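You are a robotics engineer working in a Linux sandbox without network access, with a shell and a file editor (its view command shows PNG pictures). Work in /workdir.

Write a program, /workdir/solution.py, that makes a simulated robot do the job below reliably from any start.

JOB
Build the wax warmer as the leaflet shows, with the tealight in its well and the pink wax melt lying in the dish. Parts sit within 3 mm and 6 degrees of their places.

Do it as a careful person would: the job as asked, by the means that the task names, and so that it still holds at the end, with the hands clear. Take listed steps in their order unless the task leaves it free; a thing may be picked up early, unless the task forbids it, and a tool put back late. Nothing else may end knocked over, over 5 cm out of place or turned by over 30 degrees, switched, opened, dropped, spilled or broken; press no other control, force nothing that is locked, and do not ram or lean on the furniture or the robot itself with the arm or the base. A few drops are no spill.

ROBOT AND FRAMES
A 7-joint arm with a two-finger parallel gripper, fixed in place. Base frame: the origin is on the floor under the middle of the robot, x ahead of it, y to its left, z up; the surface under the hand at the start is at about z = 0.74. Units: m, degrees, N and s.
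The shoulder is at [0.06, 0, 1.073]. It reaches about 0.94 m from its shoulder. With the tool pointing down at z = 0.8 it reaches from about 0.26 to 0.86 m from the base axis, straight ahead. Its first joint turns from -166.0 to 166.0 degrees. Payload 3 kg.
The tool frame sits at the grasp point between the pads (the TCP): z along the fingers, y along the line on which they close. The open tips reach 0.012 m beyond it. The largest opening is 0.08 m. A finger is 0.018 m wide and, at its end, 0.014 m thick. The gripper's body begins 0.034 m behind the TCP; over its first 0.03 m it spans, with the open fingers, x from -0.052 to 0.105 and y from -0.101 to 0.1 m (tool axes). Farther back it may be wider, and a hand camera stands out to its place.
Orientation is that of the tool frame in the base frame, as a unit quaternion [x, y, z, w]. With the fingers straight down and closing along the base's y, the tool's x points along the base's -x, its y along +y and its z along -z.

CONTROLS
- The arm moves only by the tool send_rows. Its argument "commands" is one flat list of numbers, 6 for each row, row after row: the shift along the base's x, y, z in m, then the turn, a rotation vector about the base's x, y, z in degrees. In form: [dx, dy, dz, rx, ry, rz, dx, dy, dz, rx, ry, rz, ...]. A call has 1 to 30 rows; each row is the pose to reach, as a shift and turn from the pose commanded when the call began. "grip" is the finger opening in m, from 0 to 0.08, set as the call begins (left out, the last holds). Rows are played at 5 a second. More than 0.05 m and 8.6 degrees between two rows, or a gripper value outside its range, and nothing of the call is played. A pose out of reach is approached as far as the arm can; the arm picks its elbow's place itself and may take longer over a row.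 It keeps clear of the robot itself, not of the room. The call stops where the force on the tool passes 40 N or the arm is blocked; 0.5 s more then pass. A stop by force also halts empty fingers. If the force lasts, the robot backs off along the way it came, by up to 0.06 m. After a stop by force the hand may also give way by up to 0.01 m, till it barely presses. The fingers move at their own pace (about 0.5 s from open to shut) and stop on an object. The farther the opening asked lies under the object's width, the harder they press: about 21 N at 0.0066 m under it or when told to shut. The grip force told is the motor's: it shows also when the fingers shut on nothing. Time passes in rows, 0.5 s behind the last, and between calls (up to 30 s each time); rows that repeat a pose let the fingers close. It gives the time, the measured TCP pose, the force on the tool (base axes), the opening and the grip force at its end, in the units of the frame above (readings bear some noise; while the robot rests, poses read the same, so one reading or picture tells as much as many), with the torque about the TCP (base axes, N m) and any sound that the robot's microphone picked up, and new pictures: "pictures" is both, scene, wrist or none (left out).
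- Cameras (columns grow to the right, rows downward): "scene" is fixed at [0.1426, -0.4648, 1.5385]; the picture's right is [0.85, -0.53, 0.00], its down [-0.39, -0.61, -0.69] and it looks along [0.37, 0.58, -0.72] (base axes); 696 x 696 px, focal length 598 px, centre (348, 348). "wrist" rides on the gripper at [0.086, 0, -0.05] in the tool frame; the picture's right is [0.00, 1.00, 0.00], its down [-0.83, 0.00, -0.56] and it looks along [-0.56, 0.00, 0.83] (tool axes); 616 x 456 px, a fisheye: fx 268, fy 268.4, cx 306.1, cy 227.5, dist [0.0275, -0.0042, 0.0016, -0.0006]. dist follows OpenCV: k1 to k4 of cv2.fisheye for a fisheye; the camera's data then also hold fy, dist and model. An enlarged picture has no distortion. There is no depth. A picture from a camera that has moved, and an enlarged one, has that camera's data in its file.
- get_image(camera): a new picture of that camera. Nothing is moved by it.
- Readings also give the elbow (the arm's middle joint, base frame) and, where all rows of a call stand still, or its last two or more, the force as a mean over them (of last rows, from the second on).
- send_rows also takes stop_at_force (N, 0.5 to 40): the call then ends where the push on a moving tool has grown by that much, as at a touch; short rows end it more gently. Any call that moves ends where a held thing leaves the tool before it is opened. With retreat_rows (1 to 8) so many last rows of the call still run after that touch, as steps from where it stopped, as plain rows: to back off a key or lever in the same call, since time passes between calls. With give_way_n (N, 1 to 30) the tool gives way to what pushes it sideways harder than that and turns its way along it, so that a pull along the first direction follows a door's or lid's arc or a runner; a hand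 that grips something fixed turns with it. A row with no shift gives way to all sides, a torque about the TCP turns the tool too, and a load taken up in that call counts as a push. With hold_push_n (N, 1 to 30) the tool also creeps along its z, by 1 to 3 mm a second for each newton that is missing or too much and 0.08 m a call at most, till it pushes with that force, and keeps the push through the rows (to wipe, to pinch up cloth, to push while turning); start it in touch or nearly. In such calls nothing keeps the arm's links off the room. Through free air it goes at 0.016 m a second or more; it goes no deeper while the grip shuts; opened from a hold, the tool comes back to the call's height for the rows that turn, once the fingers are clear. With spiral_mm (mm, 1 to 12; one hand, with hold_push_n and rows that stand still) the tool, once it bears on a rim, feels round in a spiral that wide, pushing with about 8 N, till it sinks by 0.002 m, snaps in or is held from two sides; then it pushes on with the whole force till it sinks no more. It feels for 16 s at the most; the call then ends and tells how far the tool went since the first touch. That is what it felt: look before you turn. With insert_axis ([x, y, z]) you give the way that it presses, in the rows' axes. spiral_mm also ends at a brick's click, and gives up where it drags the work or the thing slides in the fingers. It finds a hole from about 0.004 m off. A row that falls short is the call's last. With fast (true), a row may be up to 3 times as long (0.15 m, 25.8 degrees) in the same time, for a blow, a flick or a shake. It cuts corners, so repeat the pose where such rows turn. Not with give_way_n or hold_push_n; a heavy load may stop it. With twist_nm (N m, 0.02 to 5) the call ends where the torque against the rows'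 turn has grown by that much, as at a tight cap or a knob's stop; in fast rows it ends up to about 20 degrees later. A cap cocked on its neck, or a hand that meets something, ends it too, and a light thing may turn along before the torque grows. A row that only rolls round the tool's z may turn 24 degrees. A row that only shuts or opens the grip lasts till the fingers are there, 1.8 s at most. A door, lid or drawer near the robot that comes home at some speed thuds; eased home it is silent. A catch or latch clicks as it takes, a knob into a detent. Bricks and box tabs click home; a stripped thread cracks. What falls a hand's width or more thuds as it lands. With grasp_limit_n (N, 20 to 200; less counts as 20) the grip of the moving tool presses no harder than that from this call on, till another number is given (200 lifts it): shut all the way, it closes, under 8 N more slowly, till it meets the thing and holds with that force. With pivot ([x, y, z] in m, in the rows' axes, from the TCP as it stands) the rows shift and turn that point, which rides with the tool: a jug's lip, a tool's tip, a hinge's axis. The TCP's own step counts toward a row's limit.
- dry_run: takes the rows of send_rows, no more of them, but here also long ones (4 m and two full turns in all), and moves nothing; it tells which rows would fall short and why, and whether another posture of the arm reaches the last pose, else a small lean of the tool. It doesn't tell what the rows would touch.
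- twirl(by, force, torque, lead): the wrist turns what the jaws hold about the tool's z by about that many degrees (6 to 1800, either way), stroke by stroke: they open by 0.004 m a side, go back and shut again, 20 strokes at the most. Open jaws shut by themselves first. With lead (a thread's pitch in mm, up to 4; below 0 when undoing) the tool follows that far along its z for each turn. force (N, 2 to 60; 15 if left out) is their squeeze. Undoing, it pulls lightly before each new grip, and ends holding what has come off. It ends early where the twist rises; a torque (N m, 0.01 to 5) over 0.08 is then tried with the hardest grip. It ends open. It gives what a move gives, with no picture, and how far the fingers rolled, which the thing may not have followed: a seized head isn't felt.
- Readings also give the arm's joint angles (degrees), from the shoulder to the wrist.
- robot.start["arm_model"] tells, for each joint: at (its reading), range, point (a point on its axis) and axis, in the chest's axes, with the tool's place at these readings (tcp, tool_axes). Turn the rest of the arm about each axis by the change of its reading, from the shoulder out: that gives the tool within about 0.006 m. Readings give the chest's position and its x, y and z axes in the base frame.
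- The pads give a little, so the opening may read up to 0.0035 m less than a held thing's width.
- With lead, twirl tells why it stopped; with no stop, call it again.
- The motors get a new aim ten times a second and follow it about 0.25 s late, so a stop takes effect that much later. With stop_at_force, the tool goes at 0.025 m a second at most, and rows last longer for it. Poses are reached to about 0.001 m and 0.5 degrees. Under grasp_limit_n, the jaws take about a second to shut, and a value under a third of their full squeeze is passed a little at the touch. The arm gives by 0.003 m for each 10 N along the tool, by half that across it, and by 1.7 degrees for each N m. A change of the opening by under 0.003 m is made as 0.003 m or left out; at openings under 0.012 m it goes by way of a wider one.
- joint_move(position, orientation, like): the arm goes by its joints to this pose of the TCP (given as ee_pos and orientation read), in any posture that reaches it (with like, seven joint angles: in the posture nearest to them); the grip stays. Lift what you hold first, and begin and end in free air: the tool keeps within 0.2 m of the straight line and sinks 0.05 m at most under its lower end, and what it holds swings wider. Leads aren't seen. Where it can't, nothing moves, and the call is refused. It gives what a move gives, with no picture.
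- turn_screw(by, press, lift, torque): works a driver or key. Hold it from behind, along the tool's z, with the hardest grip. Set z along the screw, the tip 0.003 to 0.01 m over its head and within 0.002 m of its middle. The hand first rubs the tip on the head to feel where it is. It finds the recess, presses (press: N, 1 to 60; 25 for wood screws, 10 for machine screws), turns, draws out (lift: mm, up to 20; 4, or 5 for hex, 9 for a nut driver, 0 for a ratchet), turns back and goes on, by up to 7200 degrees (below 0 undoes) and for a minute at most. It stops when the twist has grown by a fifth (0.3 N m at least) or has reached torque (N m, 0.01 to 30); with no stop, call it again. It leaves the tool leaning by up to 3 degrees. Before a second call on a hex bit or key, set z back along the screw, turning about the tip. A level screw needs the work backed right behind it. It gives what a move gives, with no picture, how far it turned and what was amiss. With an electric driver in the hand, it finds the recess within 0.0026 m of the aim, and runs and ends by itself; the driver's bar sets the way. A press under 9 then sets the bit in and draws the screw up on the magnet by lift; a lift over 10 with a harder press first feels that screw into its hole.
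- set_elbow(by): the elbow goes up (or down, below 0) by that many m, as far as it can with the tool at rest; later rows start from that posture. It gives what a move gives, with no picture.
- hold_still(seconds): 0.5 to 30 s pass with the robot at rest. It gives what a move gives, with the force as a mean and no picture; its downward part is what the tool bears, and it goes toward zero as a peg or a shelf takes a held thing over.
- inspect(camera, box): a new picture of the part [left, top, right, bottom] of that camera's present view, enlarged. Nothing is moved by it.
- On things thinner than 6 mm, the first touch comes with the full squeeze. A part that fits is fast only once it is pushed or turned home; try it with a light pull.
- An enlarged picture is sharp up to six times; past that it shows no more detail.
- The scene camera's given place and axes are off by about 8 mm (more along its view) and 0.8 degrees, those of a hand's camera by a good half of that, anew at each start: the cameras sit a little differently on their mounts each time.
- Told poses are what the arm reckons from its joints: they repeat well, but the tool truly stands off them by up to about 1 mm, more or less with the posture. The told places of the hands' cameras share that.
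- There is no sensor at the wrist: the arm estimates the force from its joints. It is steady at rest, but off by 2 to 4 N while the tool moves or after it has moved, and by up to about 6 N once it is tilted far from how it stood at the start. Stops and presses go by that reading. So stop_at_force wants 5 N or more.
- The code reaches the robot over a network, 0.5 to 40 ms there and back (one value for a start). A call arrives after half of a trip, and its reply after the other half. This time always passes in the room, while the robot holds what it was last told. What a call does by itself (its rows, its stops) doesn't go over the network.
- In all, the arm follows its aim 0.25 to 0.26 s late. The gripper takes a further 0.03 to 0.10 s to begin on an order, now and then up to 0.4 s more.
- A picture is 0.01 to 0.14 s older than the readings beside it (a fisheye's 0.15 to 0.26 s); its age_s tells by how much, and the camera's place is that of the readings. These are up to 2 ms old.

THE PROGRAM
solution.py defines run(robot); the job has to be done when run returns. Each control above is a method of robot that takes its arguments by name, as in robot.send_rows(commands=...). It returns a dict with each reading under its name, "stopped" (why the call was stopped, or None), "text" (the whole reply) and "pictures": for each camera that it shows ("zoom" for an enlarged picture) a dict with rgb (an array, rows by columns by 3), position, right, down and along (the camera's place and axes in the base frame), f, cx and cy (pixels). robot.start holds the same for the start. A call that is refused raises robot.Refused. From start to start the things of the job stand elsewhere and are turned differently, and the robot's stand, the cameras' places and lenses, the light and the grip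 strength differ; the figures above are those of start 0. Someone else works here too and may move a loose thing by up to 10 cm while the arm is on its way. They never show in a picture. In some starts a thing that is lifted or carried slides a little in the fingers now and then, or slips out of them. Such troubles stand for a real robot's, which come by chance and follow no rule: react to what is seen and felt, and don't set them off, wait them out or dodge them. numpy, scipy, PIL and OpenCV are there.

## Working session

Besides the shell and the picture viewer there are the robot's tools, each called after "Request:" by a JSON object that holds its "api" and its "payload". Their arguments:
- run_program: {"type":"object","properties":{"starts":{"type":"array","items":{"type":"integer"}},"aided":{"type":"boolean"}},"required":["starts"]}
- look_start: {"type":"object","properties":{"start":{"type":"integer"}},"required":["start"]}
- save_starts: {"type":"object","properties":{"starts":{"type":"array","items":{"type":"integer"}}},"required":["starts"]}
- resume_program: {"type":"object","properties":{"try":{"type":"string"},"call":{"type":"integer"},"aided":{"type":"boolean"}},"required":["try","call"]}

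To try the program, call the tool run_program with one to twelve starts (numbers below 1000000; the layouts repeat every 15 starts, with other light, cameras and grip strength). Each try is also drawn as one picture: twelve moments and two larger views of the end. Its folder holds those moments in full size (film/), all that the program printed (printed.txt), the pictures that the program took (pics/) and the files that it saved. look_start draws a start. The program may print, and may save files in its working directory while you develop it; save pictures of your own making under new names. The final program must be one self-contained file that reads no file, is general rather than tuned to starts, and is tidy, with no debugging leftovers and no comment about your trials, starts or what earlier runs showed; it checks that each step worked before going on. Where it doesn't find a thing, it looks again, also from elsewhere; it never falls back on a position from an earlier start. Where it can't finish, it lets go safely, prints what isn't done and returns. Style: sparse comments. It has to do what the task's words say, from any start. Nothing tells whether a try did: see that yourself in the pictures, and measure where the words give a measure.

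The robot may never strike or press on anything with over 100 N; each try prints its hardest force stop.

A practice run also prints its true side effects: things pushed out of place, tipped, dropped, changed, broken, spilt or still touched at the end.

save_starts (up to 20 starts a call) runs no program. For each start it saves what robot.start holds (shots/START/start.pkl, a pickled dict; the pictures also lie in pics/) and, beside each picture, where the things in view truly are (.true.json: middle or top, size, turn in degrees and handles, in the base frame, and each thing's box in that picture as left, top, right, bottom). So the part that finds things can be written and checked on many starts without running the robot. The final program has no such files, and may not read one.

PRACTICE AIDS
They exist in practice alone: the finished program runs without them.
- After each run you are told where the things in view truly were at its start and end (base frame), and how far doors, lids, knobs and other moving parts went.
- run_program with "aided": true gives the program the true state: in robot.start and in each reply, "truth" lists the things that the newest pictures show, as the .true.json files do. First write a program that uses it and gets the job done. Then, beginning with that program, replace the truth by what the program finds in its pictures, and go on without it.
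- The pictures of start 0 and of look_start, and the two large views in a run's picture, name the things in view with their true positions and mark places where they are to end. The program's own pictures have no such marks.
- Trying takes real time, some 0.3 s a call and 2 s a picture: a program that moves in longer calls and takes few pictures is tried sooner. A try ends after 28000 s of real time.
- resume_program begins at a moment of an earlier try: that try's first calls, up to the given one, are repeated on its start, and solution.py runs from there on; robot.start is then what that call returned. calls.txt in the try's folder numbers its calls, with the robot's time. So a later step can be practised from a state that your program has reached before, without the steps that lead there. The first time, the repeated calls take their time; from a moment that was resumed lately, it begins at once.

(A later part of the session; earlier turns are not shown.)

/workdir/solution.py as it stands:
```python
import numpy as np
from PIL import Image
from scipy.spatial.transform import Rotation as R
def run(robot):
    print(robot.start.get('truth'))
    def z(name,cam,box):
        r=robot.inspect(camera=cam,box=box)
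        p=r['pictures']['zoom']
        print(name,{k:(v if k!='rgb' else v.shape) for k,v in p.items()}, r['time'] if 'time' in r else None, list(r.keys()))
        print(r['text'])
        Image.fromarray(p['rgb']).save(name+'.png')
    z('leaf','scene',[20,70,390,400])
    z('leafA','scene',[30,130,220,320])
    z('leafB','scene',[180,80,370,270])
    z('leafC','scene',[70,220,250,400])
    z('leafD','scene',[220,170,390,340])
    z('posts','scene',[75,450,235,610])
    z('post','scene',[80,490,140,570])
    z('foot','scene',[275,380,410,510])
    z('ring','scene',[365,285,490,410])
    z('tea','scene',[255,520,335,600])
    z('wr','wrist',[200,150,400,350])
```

View /workdir/a.png

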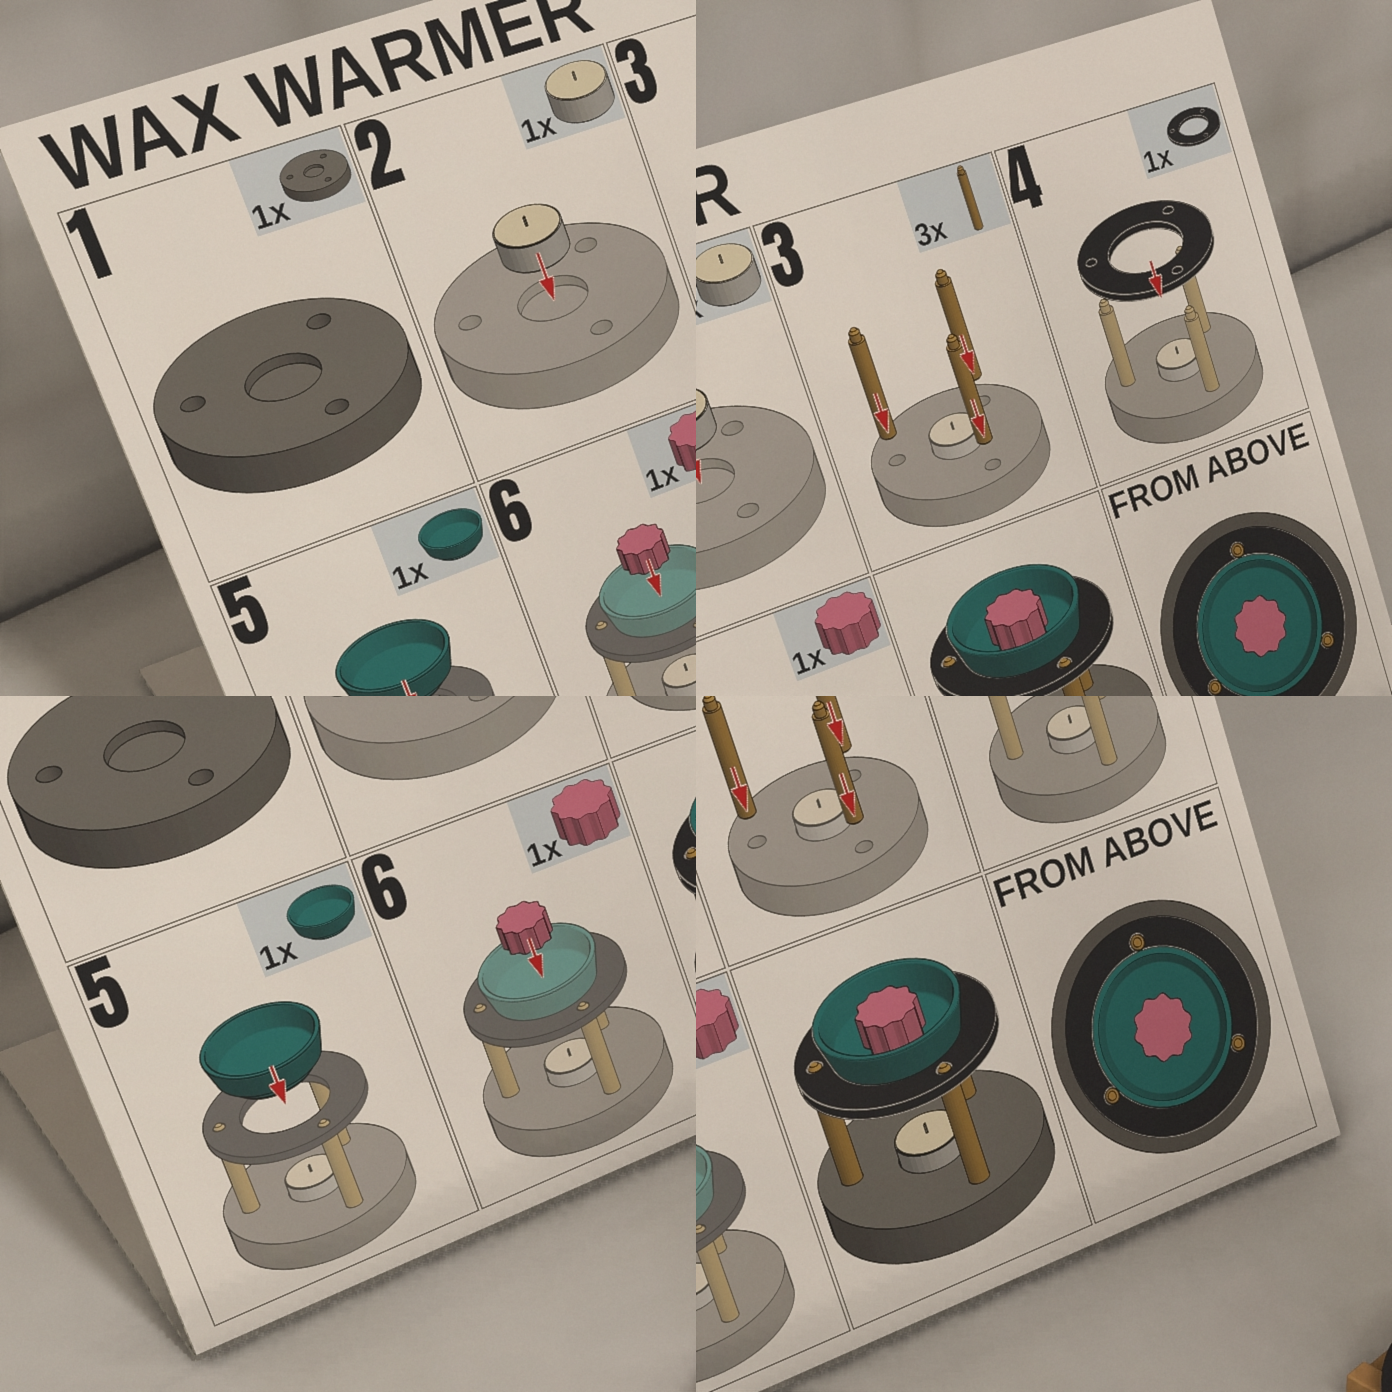

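View /workdir/b.png

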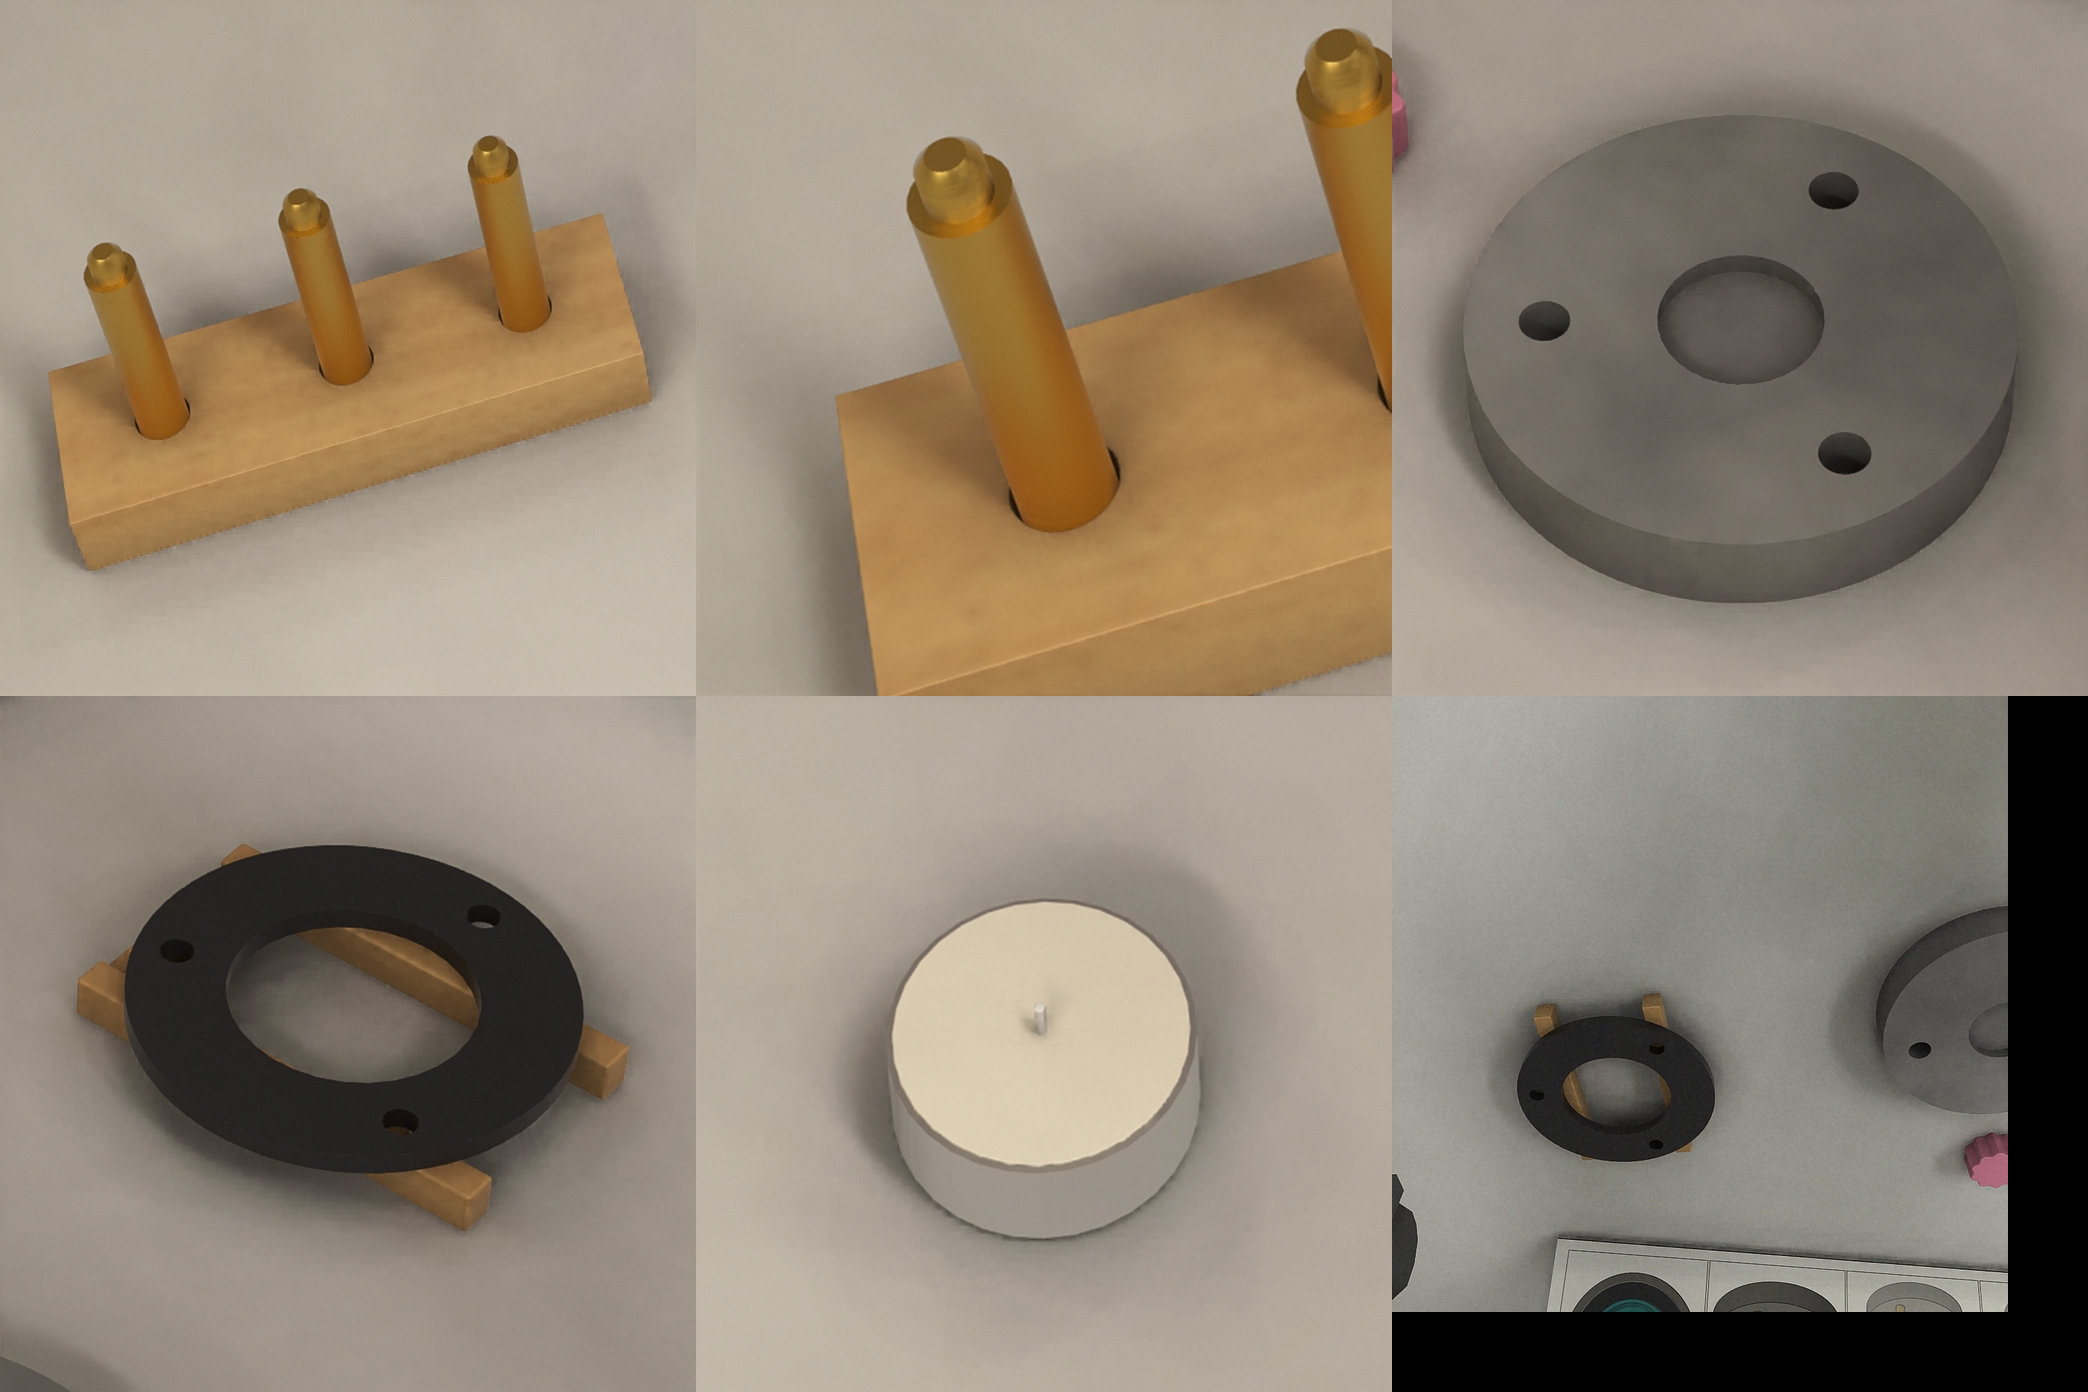

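```bash
cd /workdir; python3 - <<'E'
import pickle,json,numpy as np
for s in range(15):
    st=pickle.load(open(f'shots/{s}/start.pkl','rb'))
    m=st['arm_model']; w=st['pictures']['wrist']
    names={}
    for c in ('scene','wrist'):
        for th in json.load(open(f'shots/{s}/pics/000_{c}.true.json'))['things']:
            names[th['name']+str(th['centre'])]=th
    d={t['name']:0 for t in names.values()}
    for t in names.values(): d[t['name']]=max(d[t['name']],round(float(np.hypot(t['centre'][0]-.06,t['centre'][1])),3))
    print(s,st['chest position'],m['point'][0],w['f'],w['fy'],w['cx'],w['cy'],w['dist'],w['rgb'].shape,[ (t['centre'],t['yaw']) for t in names.values() if t['name']=='leaflet'])
    print('   ',d)
E
mkdir -p dev; cat > dev/base0.py <<'E'
import numpy as np, pickle
from PIL import Image
from scipy.spatial.transform import Rotation as Rot
def down(yaw,tilt=0.):
    return Rot.from_euler('ZY',[yaw,-tilt],degrees=True).as_matrix()@np.diag([-1.,1,-1])
class A:
    def __init__(s,robot):
        s.r=robot; s.take(robot.start); s.log=[]
    def take(s,r):
        s.last=r; s.p=np.array(r['ee_pos']); s.R=Rot.from_quat(r['orientation']).as_matrix(); return r
    def go(s,p,R=None,step=.04,**k):
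        R=s.R if R is None else R
        d=np.array(p)-s.p; w=Rot.from_matrix(R@s.R.T).as_rotvec(degrees=True)
        n=int(max(1,np.ceil(np.linalg.norm(d)/step),np.ceil(np.linalg.norm(w)/8)))
        rows=[np.r_[d,w]*(i+1)/n for i in range(n)]
        r=s.take(s.r.send_rows(commands=[float(x) for x in np.ravel(rows)],**k))
        print('go',np.round(p,4),'err',np.round((s.p-p)*1e3,1),np.round(Rot.from_matrix(s.R@R.T).as_rotvec(degrees=True),2),r['stopped'],r['time'],r['wrist_force'],r['grip_width'],r['finger_force'],r['joint angles'])
        return r
    def pic(s,name,cam='wrist',box=None):
        r=s.r.get_image(camera=cam) if box is None else s.r.inspect(camera=cam,box=[int(b) for b in box])
        p=list(r['pictures'].values())[0]
        s.log.append(dict(name=name,pic=p,p=s.p,R=s.R,q=s.last['joint angles'],truth=r.get('truth')))
        return p
    def save(s): pickle.dump(s.log,open('log.pkl','wb'))
def fish(pic,P):
    d=np.array(P)-pic['position']; x,y,z=d@pic['right'],d@pic['down'],d@pic['along']
    r=np.hypot(x,y); t=np.arctan2(r,z); k=pic['dist']; td=t*(1+k[0]*t**2+k[1]*t**4+k[2]*t**6+k[3]*t**8)
    return np.array([pic['cx']+pic['f']*td*x/r,pic['cy']+pic['fy']*td*y/r]),np.linalg.norm(d)
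E
cat dev/base0.py > solution.py; cat >> solution.py <<'E'
def run(robot):
    a=A(robot); T={}
    tr=robot.start['truth']
    tr=tr['things'] if isinstance(tr,dict) else tr
    for t in tr: T.setdefault(t['name'],[]).append(t)
    def look(name,P,rad):
        w=a.pic(name+'_full'); c,d=fish(w,P); h=max(52,rad/d*268*1.2)
        a.pic(name,'wrist',[max(0,c[0]-h),max(0,c[1]-h),min(616,c[0]+h),min(456,c[1]+h)])
    F=np.array(T['warmer foot'][0]['centre']); F[2]=.762
    for i,(yaw,tilt,h) in enumerate([(0,0,.08),(-80,0,.08),(80,0,.08),(160,0,.08),(80,0,.15),(0,0,.15),(0,-25,.1),(0,15,.1)]):
        R=down(yaw,tilt); p=F-R[:,2]*h
        a.go(p,R); r=a.go(p,R)
        look(f'foot{i}',F,.065)
    print(r['text'])
    for nm,z,rad in [('dish ring',.758,.06),('wax dish',.76,.045),('wax melt',.75,.02),('tealight',.75,.022),('brass post',.80,.06)]:
        P=np.array(T[nm][len(T[nm])//2]['centre']); P[2]=z
        a.go([a.p[0],a.p[1],.9],down(0)); a.go([P[0],P[1],.9])
        for i,(yaw,tilt,h) in enumerate([(0,0,.08),(70,0,.08),(0,-25,.09)]):
            R=down(yaw,tilt); p=P-R[:,2]*h
            a.go(p,R); look(nm.replace(' ','_')+str(i),P,rad)
    a.go([.5,0,.95],down(0))
    for g in (.08,.03,.012,0):
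        a.go(a.p,grip=g); a.pic(f'grip{g}'); 
        a.pic(f'gripz{g}','wrist',[206,250,406,450])
    a.go(a.p,down(45),grip=.04)
    s=robot.start['pictures']['scene']; d=a.p-s['position']; c=np.array([d@s['right'],d@s['down']])/(d@s['along'])*s['f']+348
    for y in (47,-43):
        a.go(a.p,down(y)); a.pic(f'hand{y}','scene',[max(0,c[0]-140),max(0,c[1]-220),c[0]+140,c[1]+60])
    a.save()
E
```

```text
0 [-0.0, 0.0001, 1.0729] [0.06, 0.0, 0.0] 268.0 268.4 306.1 227.5 [ 0.0275 -0.0042  0.0016 -0.0006] (456, 616, 3) []
    {'warmer foot': 0.564, 'brass post': 0.656, 'tealight': 0.423, 'dish ring': 0.481, 'wax dish': 0.624, 'wax melt': 0.692, 'post holder': 0.632}
1 [-0.0001, 0.0001, 1.0729] [0.06, 0.0, 0.0] 268.0 268.4 306.1 227.5 [ 0.0275 -0.0042  0.0016 -0.0006] (456, 616, 3) []
    {'warmer foot': 0.753, 'brass post': 0.614, 'tealight': 0.732, 'dish ring': 0.747, 'wax dish': 0.792, 'wax melt': 0.831, 'ring rest': 0.747, 'post holder': 0.61}
2 [-0.0001, 0.0001, 1.0731] [0.06, 0.0, 0.0] 268.0 268.4 306.1 227.5 [ 0.0275 -0.0042  0.0016 -0.0006] (456, 616, 3) []
    {'warmer foot': 0.59, 'brass post': 0.823, 'tealight': 0.737, 'dish ring': 0.615, 'wax dish': 0.641, 'wax melt': 0.736, 'ring rest': 0.615}
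3 [0.0001, 0.0001, 1.0731] [0.06, 0.0, 0.0] 268.0 268.4 306.1 227.5 [ 0.0275 -0.0042  0.0016 -0.0006] (456, 616, 3) [([0.891, 0.164, 0.873], -90.0)]
    {'warmer foot': 0.541, 'brass post': 0.633, 'tealight': 0.79, 'dish ring': 0.549, 'wax dish': 0.554, 'wax melt': 0.673, 'ring rest': 0.549, 'leaflet': 0.847}
4 [-0.0, 0.0, 1.073] [0.06, 0.0, 0.0] 268.0 268.4 306.1 227.5 [ 0.0275 -0.0042  0.0016 -0.0006] (456, 616, 3) []
    {'warmer foot': 0.506, 'brass post': 0.69, 'tealight': 0.639, 'dish ring': 0.465, 'wax dish': 0.636, 'wax melt': 0.507, 'post holder': 0.679, 'ring rest': 0.465}
5 [0.0001, 0.0, 1.0731] [0.06, 0.0, 0.0] 268.0 268.4 306.1 227.5 [ 0.0275 -0.0042  0.0016 -0.0006] (456, 616, 3) []
    {'warmer foot': 0.744, 'brass post': 0.763, 'tealight': 0.864, 'dish ring': 0.617, 'wax dish': 0.583, 'wax melt': 0.588, 'post holder': 0.747}
6 [-0.0001, 0.0, 1.0731] [0.06, 0.0, 0.0] 268.0 268.4 306.1 227.5 [ 0.0275 -0.0042  0.0016 -0.0006] (456, 616, 3) []
    {'warmer foot': 0.597, 'brass post': 0.741, 'tealight': 0.762, 'dish ring': 0.476, 'wax dish': 0.785, 'wax melt': 0.488, 'post holder': 0.699}
7 [0.0002, 0.0001, 1.073] [0.06, 0.0, 0.0] 268.0 268.4 306.1 227.5 [ 0.0275 -0.0042  0.0016 -0.0006] (456, 616, 3) []
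    {'warmer foot': 0.517, 'brass post': 0.629, 'tealight': 0.451, 'dish ring': 0.617, 'wax dish': 0.745, 'wax melt': 0.639, 'ring rest': 0.617}
8 [0.0001, 0.0, 1.0729] [0.06, 0.0, 0.0] 268.0 268.4 306.1 227.5 [ 0.0275 -0.0042  0.0016 -0.0006] (456, 616, 3) []
    {'warmer foot': 0.42, 'brass post': 0.618, 'tealight': 0.656, 'dish ring': 0.589, 'wax dish': 0.588, 'wax melt': 0.632, 'post holder': 0.605, 'ring rest': 0.589}
9 [0.0001, -0.0001, 1.0729] [0.06, 0.0, 0.0] 268.0 268.4 306.1 227.5 [ 0.0275 -0.0042  0.0016 -0.0006] (456, 616, 3) []
    {'warmer foot': 0.638, 'brass post': 0.779, 'tealight': 0.609, 'dish ring': 0.633, 'wax dish': 0.71, 'wax melt': 0.836}
10 [-0.0, 0.0, 1.073] [0.06, 0.0, 0.0] 268.0 268.4 306.1 227.5 [ 0.0275 -0.0042  0.0016 -0.0006] (456, 616, 3) []
    {'warmer foot': 0.519, 'brass post': 0.731, 'tealight': 0.834, 'dish ring': 0.579, 'wax dish': 0.666, 'wax melt': 0.63, 'ring rest': 0.579}
11 [0.0002, 0.0001, 1.073] [0.06, 0.0, 0.0] 268.0 268.4 306.1 227.5 [ 0.0275 -0.0042  0.0016 -0.0006] (456, 616, 3) []
    {'warmer foot': 0.616, 'brass post': 0.751, 'tealight': 0.861, 'dish ring': 0.666, 'wax dish': 0.563, 'wax melt': 0.484}
12 [-0.0001, 0.0001, 1.073] [0.06, 0.0, 0.0] 268.0 268.4 306.1 227.5 [ 0.0275 -0.0042  0.0016 -0.0006] (456, 616, 3) []
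    {'warmer foot': 0.678, 'brass post': 0.709, 'tealight': 0.824, 'dish ring': 0.584, 'wax dish': 0.774, 'wax melt': 0.734, 'ring rest': 0.584, 'post holder': 0.696}
13 [-0.0, -0.0001, 1.0728] [0.06, 0.0, 0.0] 268.0 268.4 306.1 227.5 [ 0.0275 -0.0042  0.0016 -0.0006] (456, 616, 3) []
    {'warmer foot': 0.567, 'brass post': 0.626, 'tealight': 0.401, 'dish ring': 0.486, 'wax dish': 0.648, 'wax melt': 0.503, 'ring rest': 0.486}
14 [-0.0001, 0.0001, 1.073] [0.06, 0.0, 0.0] 268.0 268.4 306.1 227.5 [ 0.0275 -0.0042  0.0016 -0.0006] (456, 616, 3) []
    {'warmer foot': 0.499, 'brass post': 0.606, 'tealight': 0.683, 'dish ring': 0.631, 'wax dish': 0.807, 'wax melt': 0.724, 'post holder': 0.594}
```

Request:
{"api": "run_program", "payload": {"starts": [7], "aided": true}}

```text
start 7: the program ran to its end; ended at 84 s after 105 calls; force stops 0; side effects: none; picture: runs/003_start7/film.png
truly, at the start (base frame, m): warmer foot middle [0.576, -0.024, 0.751], turned 78.0 degrees; brass post middle [0.635, 0.256, 0.788], turned -113.0 degrees; brass post middle [0.618, 0.215, 0.788], turned -113.0 degrees; brass post middle [0.6, 0.173, 0.788], turned -113.0 degrees; tealight middle [0.494, 0.122, 0.748], turned 150.0 degrees; dish ring middle [0.63, -0.237, 0.755], turned -63.0 degrees; wax dish middle [0.645, -0.461, 0.755], turned -57.0 degrees; wax melt middle [0.699, -0.001, 0.748], turned 44.0 degrees; ring rest middle [0.63, -0.237, 0.746], turned -83.0 degrees
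truly, at the end (base frame, m): warmer foot middle [0.576, -0.024, 0.751], turned 78.0 degrees; brass post middle [0.635, 0.256, 0.788], turned -113.0 degrees; brass post middle [0.618, 0.215, 0.788], turned -113.0 degrees; brass post middle [0.6, 0.173, 0.788], turned -113.0 degrees; tealight middle [0.494, 0.122, 0.748], turned 150.0 degrees; dish ring middle [0.63, -0.237, 0.755], turned -63.0 degrees; wax dish middle [0.645, -0.461, 0.755], turned -57.0 degrees; wax melt middle [0.699, -0.001, 0.748], turned 44.0 degrees; post holder middle [0.618, 0.215, 0.751], turned -113.0 degrees; ring rest middle [0.63, -0.237, 0.746], turned -83.0 degrees; leaflet middle [0.911, -0.098, 0.873], turned -98.0 degrees
8, -1.1]
go [0.494 0.122 0.9  ] err [ 0.5  0.6 -0.7] [0.11 0.   0.  ] None 58.0 [1.7, -0.3, -0.2] 0.08 0.0 [12.3, 1.1, 3.4, 146.6, 0.2, 32.2, 15.6]
go [0.494 0.122 0.83 ] err [ 0.8 -0.2 -0.3] [-0.23  0.34  0.  ] None 58.9 [1.0, -0.9, 0.2] 0.08 0.1 [12.5, 12.2, 2.9, 146.3, -1.8, 22.0, 17.0]
go [0.494 0.122 0.83 ] err [-0.3  0.2 -0.2] [-0.03 -0.16  0.37] None 61.3 [2.2, -1.3, 0.1] 0.08 0.1 [0.5, 12.4, 13.8, 146.7, -8.5, 21.2, -48.4]
go [0.532  0.122  0.8316] err [-0.6  0.1  1. ] [ 0.01 -0.18 -0.47] None 63.8 [2.3, -1.6, -0.3] 0.08 0.1 [7.9, 24.5, 4.9, 121.1, 4.2, 58.7, 10.4]
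go [0.5314 0.1221 0.9   ] err [-0.1 -0.5 -0.2] [ 0.   -0.11  0.23] None 65.2 [1.5, 0.2, -1.4] 0.08 0.1 [10.0, 6.0, 4.4, 140.0, -0.9, 33.9, 14.9]
go [0.618 0.215 0.9  ] err [ 0.7  0.1 -0.3] [-0.23  0.11 -0.  ] None 66.5 [1.3, -0.1, 0.4] 0.08 0.0 [15.2, 21.7, 6.0, 116.4, -3.5, 42.2, 23.2]
go [0.618 0.215 0.88 ] err [-0.3  0.  -0.1] [ 0.    0.   -0.34] None 67.3 [2.9, -2.3, 0.2] 0.08 0.1 [15.4, 23.5, 5.8, 117.0, -3.7, 39.6, 23.9]
go [0.618 0.215 0.88 ] err [ 0.   0.3 -0.4] [0.19 0.13 0.21] None 69.9 [0.1, 1.4, 0.3] 0.08 0.0 [3.8, 24.7, 17.7, 116.6, -11.1, 40.3, -41.7]
go [0.656  0.215  0.8816] err [-0.1  0.   0.5] [0.05 0.07 0.22] None 72.5 [0.9, 0.0, -0.7] 0.08 0.0 [12.4, 42.1, 7.0, 82.2, 3.0, 79.8, 17.1]
go [0.5  0.   0.95] err [ 0.4 -0.3  0.1] [ 0.11  0.11 -0.23] None 74.6 [1.5, 0.6, -0.3] 0.08 0.0 [0.9, -7.4, -1.0, 147.1, -0.1, 40.4, 0.2]
go [ 5.004e-01 -3.000e-04  9.501e-01] err [0.  0.1 0. ] [-0.11  0.11  0.  ] None 75.3 [1.3, 0.5, -0.6] 0.08 0.1 [0.9, -7.3, -0.9, 147.0, -0.1, 40.5, 0.2]
go [ 5.004e-01 -2.000e-04  9.501e-01] err [0. 0. 0.] [0. 0. 0.] None 76.5 [1.6, 0.3, -0.5] 0.0296 0.0 [0.9, -7.3, -0.9, 147.0, -0.1, 40.5, 0.2]
go [ 5.004e-01 -2.000e-04  9.501e-01] err [0.1 0.  0. ] [0. 0. 0.] None 77.4 [1.3, 0.3, -0.7] 0.0117 0.0 [0.9, -7.3, -0.9, 147.0, -0.1, 40.5, 0.2]
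go [ 5.005e-01 -2.000e-04  9.501e-01] err [-0.1  0.   0. ] [0. 0. 0.] None 78.4 [1.4, 0.5, -0.4] 0.0 15.8 [0.9, -7.3, -0.9, 147.0, -0.1, 40.5, 0.2]
go [ 5.004e-01 -2.000e-04  9.501e-01] err [ 0.2 -0.2 -0.2] [ 0.09 -0.21  0.18] None 80.5 [2.0, 0.6, 1.6] 0.0402 0.1 [4.1, -7.5, -4.2, 147.3, -0.7, 39.9, -44.8]
go [ 5.006e-01 -4.000e-04  9.499e-01] err [0.  0.2 0. ] [ 0.09 -0.21 -0.33] None 81.2 [2.1, -0.2, 0.8] 0.0402 0.1 [4.2, -7.5, -4.3, 147.3, -0.7, 39.9, -46.2]
go [ 5.006e-01 -2.000e-04  9.499e-01] err [-0.3 -0.3 -0.3] [0.15 0.06 0.08] None 84.2 [0.6, -0.8, -0.7] 0.0402 0.0 [-2.1, -7.3, 2.1, 147.1, 0.6, 40.3, 42.4]
```

```bash
cd /workdir; head -c 4500 runs/003_start7/printed.txt; cat > dev/mont.py <<'E'
import numpy as np
from PIL import Image, ImageDraw
def mont(ims,path,cols=4,size=None,labels=None):
    ims=[Image.fromarray(i) if isinstance(i,np.ndarray) else i for i in ims]
    if size: ims=[i.resize((size,int(size*i.height/i.width))) for i in ims]
    w=max(i.width for i in ims);h=max(i.height for i in ims)
    W=Image.new('RGB',(w*cols,h*((len(ims)+cols-1)//cols)))
    for k,i in enumerate(ims):
        W.paste(i,(w*(k%cols),h*(k//cols)))
        if labels: ImageDraw.Draw(W).text((w*(k%cols)+3,h*(k//cols)+3),str(labels[k]),fill=(255,255,0))
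    W.save(path)
E
python3 - <<'E'
import pickle,sys
sys.path.insert(0,'dev')
from mont import mont
L=pickle.load(open('runs/003_start7/log.pkl','rb'))
D={l['name']:l for l in L}
n=['foot0_full','foot0','foot1','foot4','foot6','foot7','dish_ring0','dish_ring2','wax_dish0','wax_dish2','wax_melt0','tealight0','brass_post0','brass_post1','brass_post2','tealight2']
mont([D[k]['pic']['rgb'] for k in n],'a.png',4,450,n)
n=['grip0.08','grip0.03','grip0','gripz0.03','hand47','hand-43']
mont([D[k]['pic']['rgb'] for k in n],'b.png',3,600,n)
E
```

```text
go [ 0.576 -0.024  0.842] err [0.6 0.  0. ] [-0.11  0.11  0.11] None 2.1 [2.2, 1.7, 0.0] 0.08 0.0 [4.8, 18.0, -7.0, 133.9, 4.4, 28.4, -5.8]
go [ 0.576 -0.024  0.842] err [ 0.2 -0.2  0.1] [0.   0.   0.11] None 2.9 [2.3, 1.5, -0.1] 0.08 0.1 [4.7, 17.9, -7.0, 134.1, 4.5, 28.2, -5.9]
go [ 0.576 -0.024  0.842] err [-0.8 -0.3  0.2] [ 0.03 -0.32 -0.59] None 5.6 [1.2, -1.9, -0.4] 0.08 0.0 [18.8, 18.9, -20.2, 134.2, 13.6, 28.4, 68.3]
go [ 0.576 -0.024  0.842] err [0.6 0.7 0.3] [0.13 0.34 0.3 ] None 6.3 [0.0, -1.3, -1.5] 0.08 0.0 [18.7, 19.1, -20.0, 133.5, 13.4, 29.4, 67.5]
go [ 0.576 -0.024  0.842] err [-0.3 -0.2  0. ] [0.34 0.13 0.34] None 10.9 [2.8, 0.6, -0.7] 0.08 0.1 [-11.1, 17.9, 7.8, 134.1, -4.3, 28.3, -80.0]
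go [ 0.576 -0.024  0.842] err [-0.7  0.2  0. ] [-0.03 -0.32 -0.3 ] None 11.6 [3.0, 0.2, -0.5] 0.08 0.0 [-10.6, 17.8, 7.4, 134.5, -4.9, 27.7, -78.8]
go [ 0.576 -0.024  0.842] err [ 0.8 -0.3 -0.6] [-0.45  0.08  0.08] None 14.4 [1.0, -0.3, -0.1] 0.08 0.1 [-25.1, 19.4, 21.1, 133.6, -15.2, 29.2, -151.9]
go [ 0.576 -0.024  0.842] err [-0.2 -0.5 -0.1] [ 0.25  0.07 -0.04] None 15.1 [1.1, 0.2, 0.0] 0.08 0.0 [-25.9, 19.2, 21.7, 133.8, -14.0, 29.1, -152.9]
go [ 0.576 -0.024  0.912] err [-0.2  0.7  0.5] [-0.24  0.1   0.02] None 17.7 [0.4, -1.4, -0.3] 0.08 0.2 [-16.2, 8.9, 13.5, 133.7, -3.6, 37.9, -80.0]
go [ 0.576 -0.024  0.912] err [ 0.5 -0.3  0.1] [ 0.31 -0.19  0.18] None 18.4 [1.3, -0.3, 0.0] 0.08 0.0 [-16.4, 8.9, 13.6, 133.8, -3.0, 37.4, -80.7]
go [ 0.576 -0.024  0.912] err [-0.4 -0.1  0.1] [ 0.46  0.23 -0.23] None 21.2 [1.0, 0.4, -1.2] 0.08 0.1 [-9.0, 8.7, 6.2, 133.7, -1.0, 37.8, -1.9]
go [ 0.576 -0.024  0.912] err [ 0.4 -0.2 -0.4] [-0.34  0.11 -0.11] None 21.9 [3.4, 1.0, -2.1] 0.08 0.0 [-8.7, 8.8, 6.1, 133.6, -2.1, 37.8, -0.9]
go [ 0.6183 -0.024   0.8526] err [-0.3  0.3  0.5] [ 0.05 -0.04  0.22] None 23.3 [3.1, 1.0, -0.3] 0.08 0.1 [-6.8, 32.6, 5.3, 103.2, -3.9, 69.4, 0.1]
go [ 0.6183 -0.024   0.8526] err [-0.6  0.2 -0.1] [ 0.09 -0.04 -0.14] None 24.0 [3.8, 1.6, -0.7] 0.08 0.0 [-6.9, 32.5, 5.3, 103.4, -3.8, 69.2, 0.4]
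go [ 0.5501 -0.024   0.8586] err [ 0.5  0.2 -0.8] [-0.34  0.07 -0.04] None 25.7 [0.2, -1.2, 2.0] 0.08 0.0 [-8.9, 11.3, 5.3, 148.5, -3.4, 5.5, -0.4]
go [ 0.5501 -0.024   0.8586] err [-0.3 -0.8  0.5] [ 0.13 -0.29 -0.1 ] None 26.4 [-0.6, -0.9, 0.4] 0.08 0.1 [-10.4, 11.0, 6.8, 148.8, -2.0, 5.0, -1.8]
time: 26.4
ee_pos: [0.5498, -0.0248, 0.8591]
orientation: [0.001, 0.991, 0.001, 0.133]
wrist_force: [-0.6, -0.9, 0.4]
ft_torque: [0.02, 0.05, 0.09]
grip_width: 0.08
finger_force: 0.1
joint angles: [-10.4, 11.0, 6.8, 148.8, -2.0, 5.0, -1.8]
elbow: [0.2, -0.0161, 1.367]
joints allow a turn about the tool's z of: [170.0, -260.0]
chest position: [0.0001, 0.0001, 1.073]
chest axes: [[1.0, 0.0, 0.0001], [0.0, 1.0, 0.0], [-0.0001, 0.0, 1.0]]
go [ 0.5498 -0.0248  0.9   ] err [ 0.4  0.2 -0.2] [-0.11  0.11 -0.23] None 27.4 [1.5, 1.6, 0.1] 0.08 0.1 [-10.5, 6.6, 7.6, 139.0, -1.7, 34.5, -1.4]
go [ 0.63  -0.237  0.9  ] err [ 0.1 -0.9  0.4] [0.34 0.23 0.34] None 29.1 [1.2, -0.3, -0.1] 0.08 0.0 [-22.8, 24.3, 0.2, 111.7, -0.1, 44.4, -22.6]
go [ 0.63  -0.237  0.838] err [-0.7  1.3 -0.7] [-0.34  0.    0.  ] None 30.0 [1.7, -0.2, 1.2] 0.08 0.0 [-22.4, 30.7, -0.1, 112.6, -0.4, 36.6, -22.1]
go [ 0.63  -0.237  0.838] err [ 0.  -0.3  0.5] [ 0.25  0.04 -0.04] None 32.5 [2.4, -1.4, 0.3] 0.08 0.1 [-35.5, 31.6, 13.2, 112.0, -11.0, 37.8, -85.5]
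go [ 0.668  -0.237   0.8396] err [1.2 0.4 0.5] [ 0.11  0.29 -0.02] None 35.1 [0.7, -0.4, 0.4] 0.08 0.1 [-16.6, 49.6, -3.3, 75.3, -5.6, 79.2, -17.0]
go [ 0.6692 -0.2366  0.9   ] err [-1.6 -0.3 -0.4] [-0.11 -0.46  0.  ] None 36.6 [2.2, 0.6, 1.0] 0.08 0.1 [-21.0, 29.3, -0.3, 103.9, 0.3, 46.4, -21.5]
go [ 0.645 -0.461  0.9  ] err [ 0.8  0.1 -0.1] [0.23 0.11 0.12] None 38.4 [1.6, -0.9, -0.6] 0.08 0.0 [-36.0, 46.1, -3.1, 74.9, 2.9, 58.9, -39.7]
go [ 0.645 -0.461  0.84 ] err [ 0.1 -0.2 -0.5] [ 0.   -0.11  0.11] None 39.4 [2.0, 0.2, -0.5] 0.08 0.1 [-36.1, 51.3, -3.0, 74.9, 3.0, 53.8, -39.8]
go [ 0.645 -0.461  0.84 ] err [0.2 0.  0. ] [-0.29  0.22 -0.11] None 41.8 [2.1, 0.2, 0.7] 0.08 0.1 [-44.7, 51.6, 9.1, 74.8, -9.2, 54.2, -103.5]
go [ 0.683  -0.461   0.8416] err [-14.    1.4  -0.1] [ 4.65 -7.08 22.02] None 44.0 [2.4, -0.4, -2.2] 0.08 0.0 [-32.3, 74.7, -4.6, 30.3, -8.1, 87.2, -55.5]
go [ 0.669  -0.4596  0.9   ] err [-0.4 -0.2 -0.6] [-0.11  0.11 -0.23] None 45.5 [1.5, 1.3, 1.9] 0.08 0.1 [-31.6, 50.8, -8.5, 67.0, 7.2, 62.8, -40.0]
go [ 0.699 -0.001  0.9  ] err [0.7 0.1 0.9] [-0.11  0.    0.  ] None 48.4 [3.0, -1.
```

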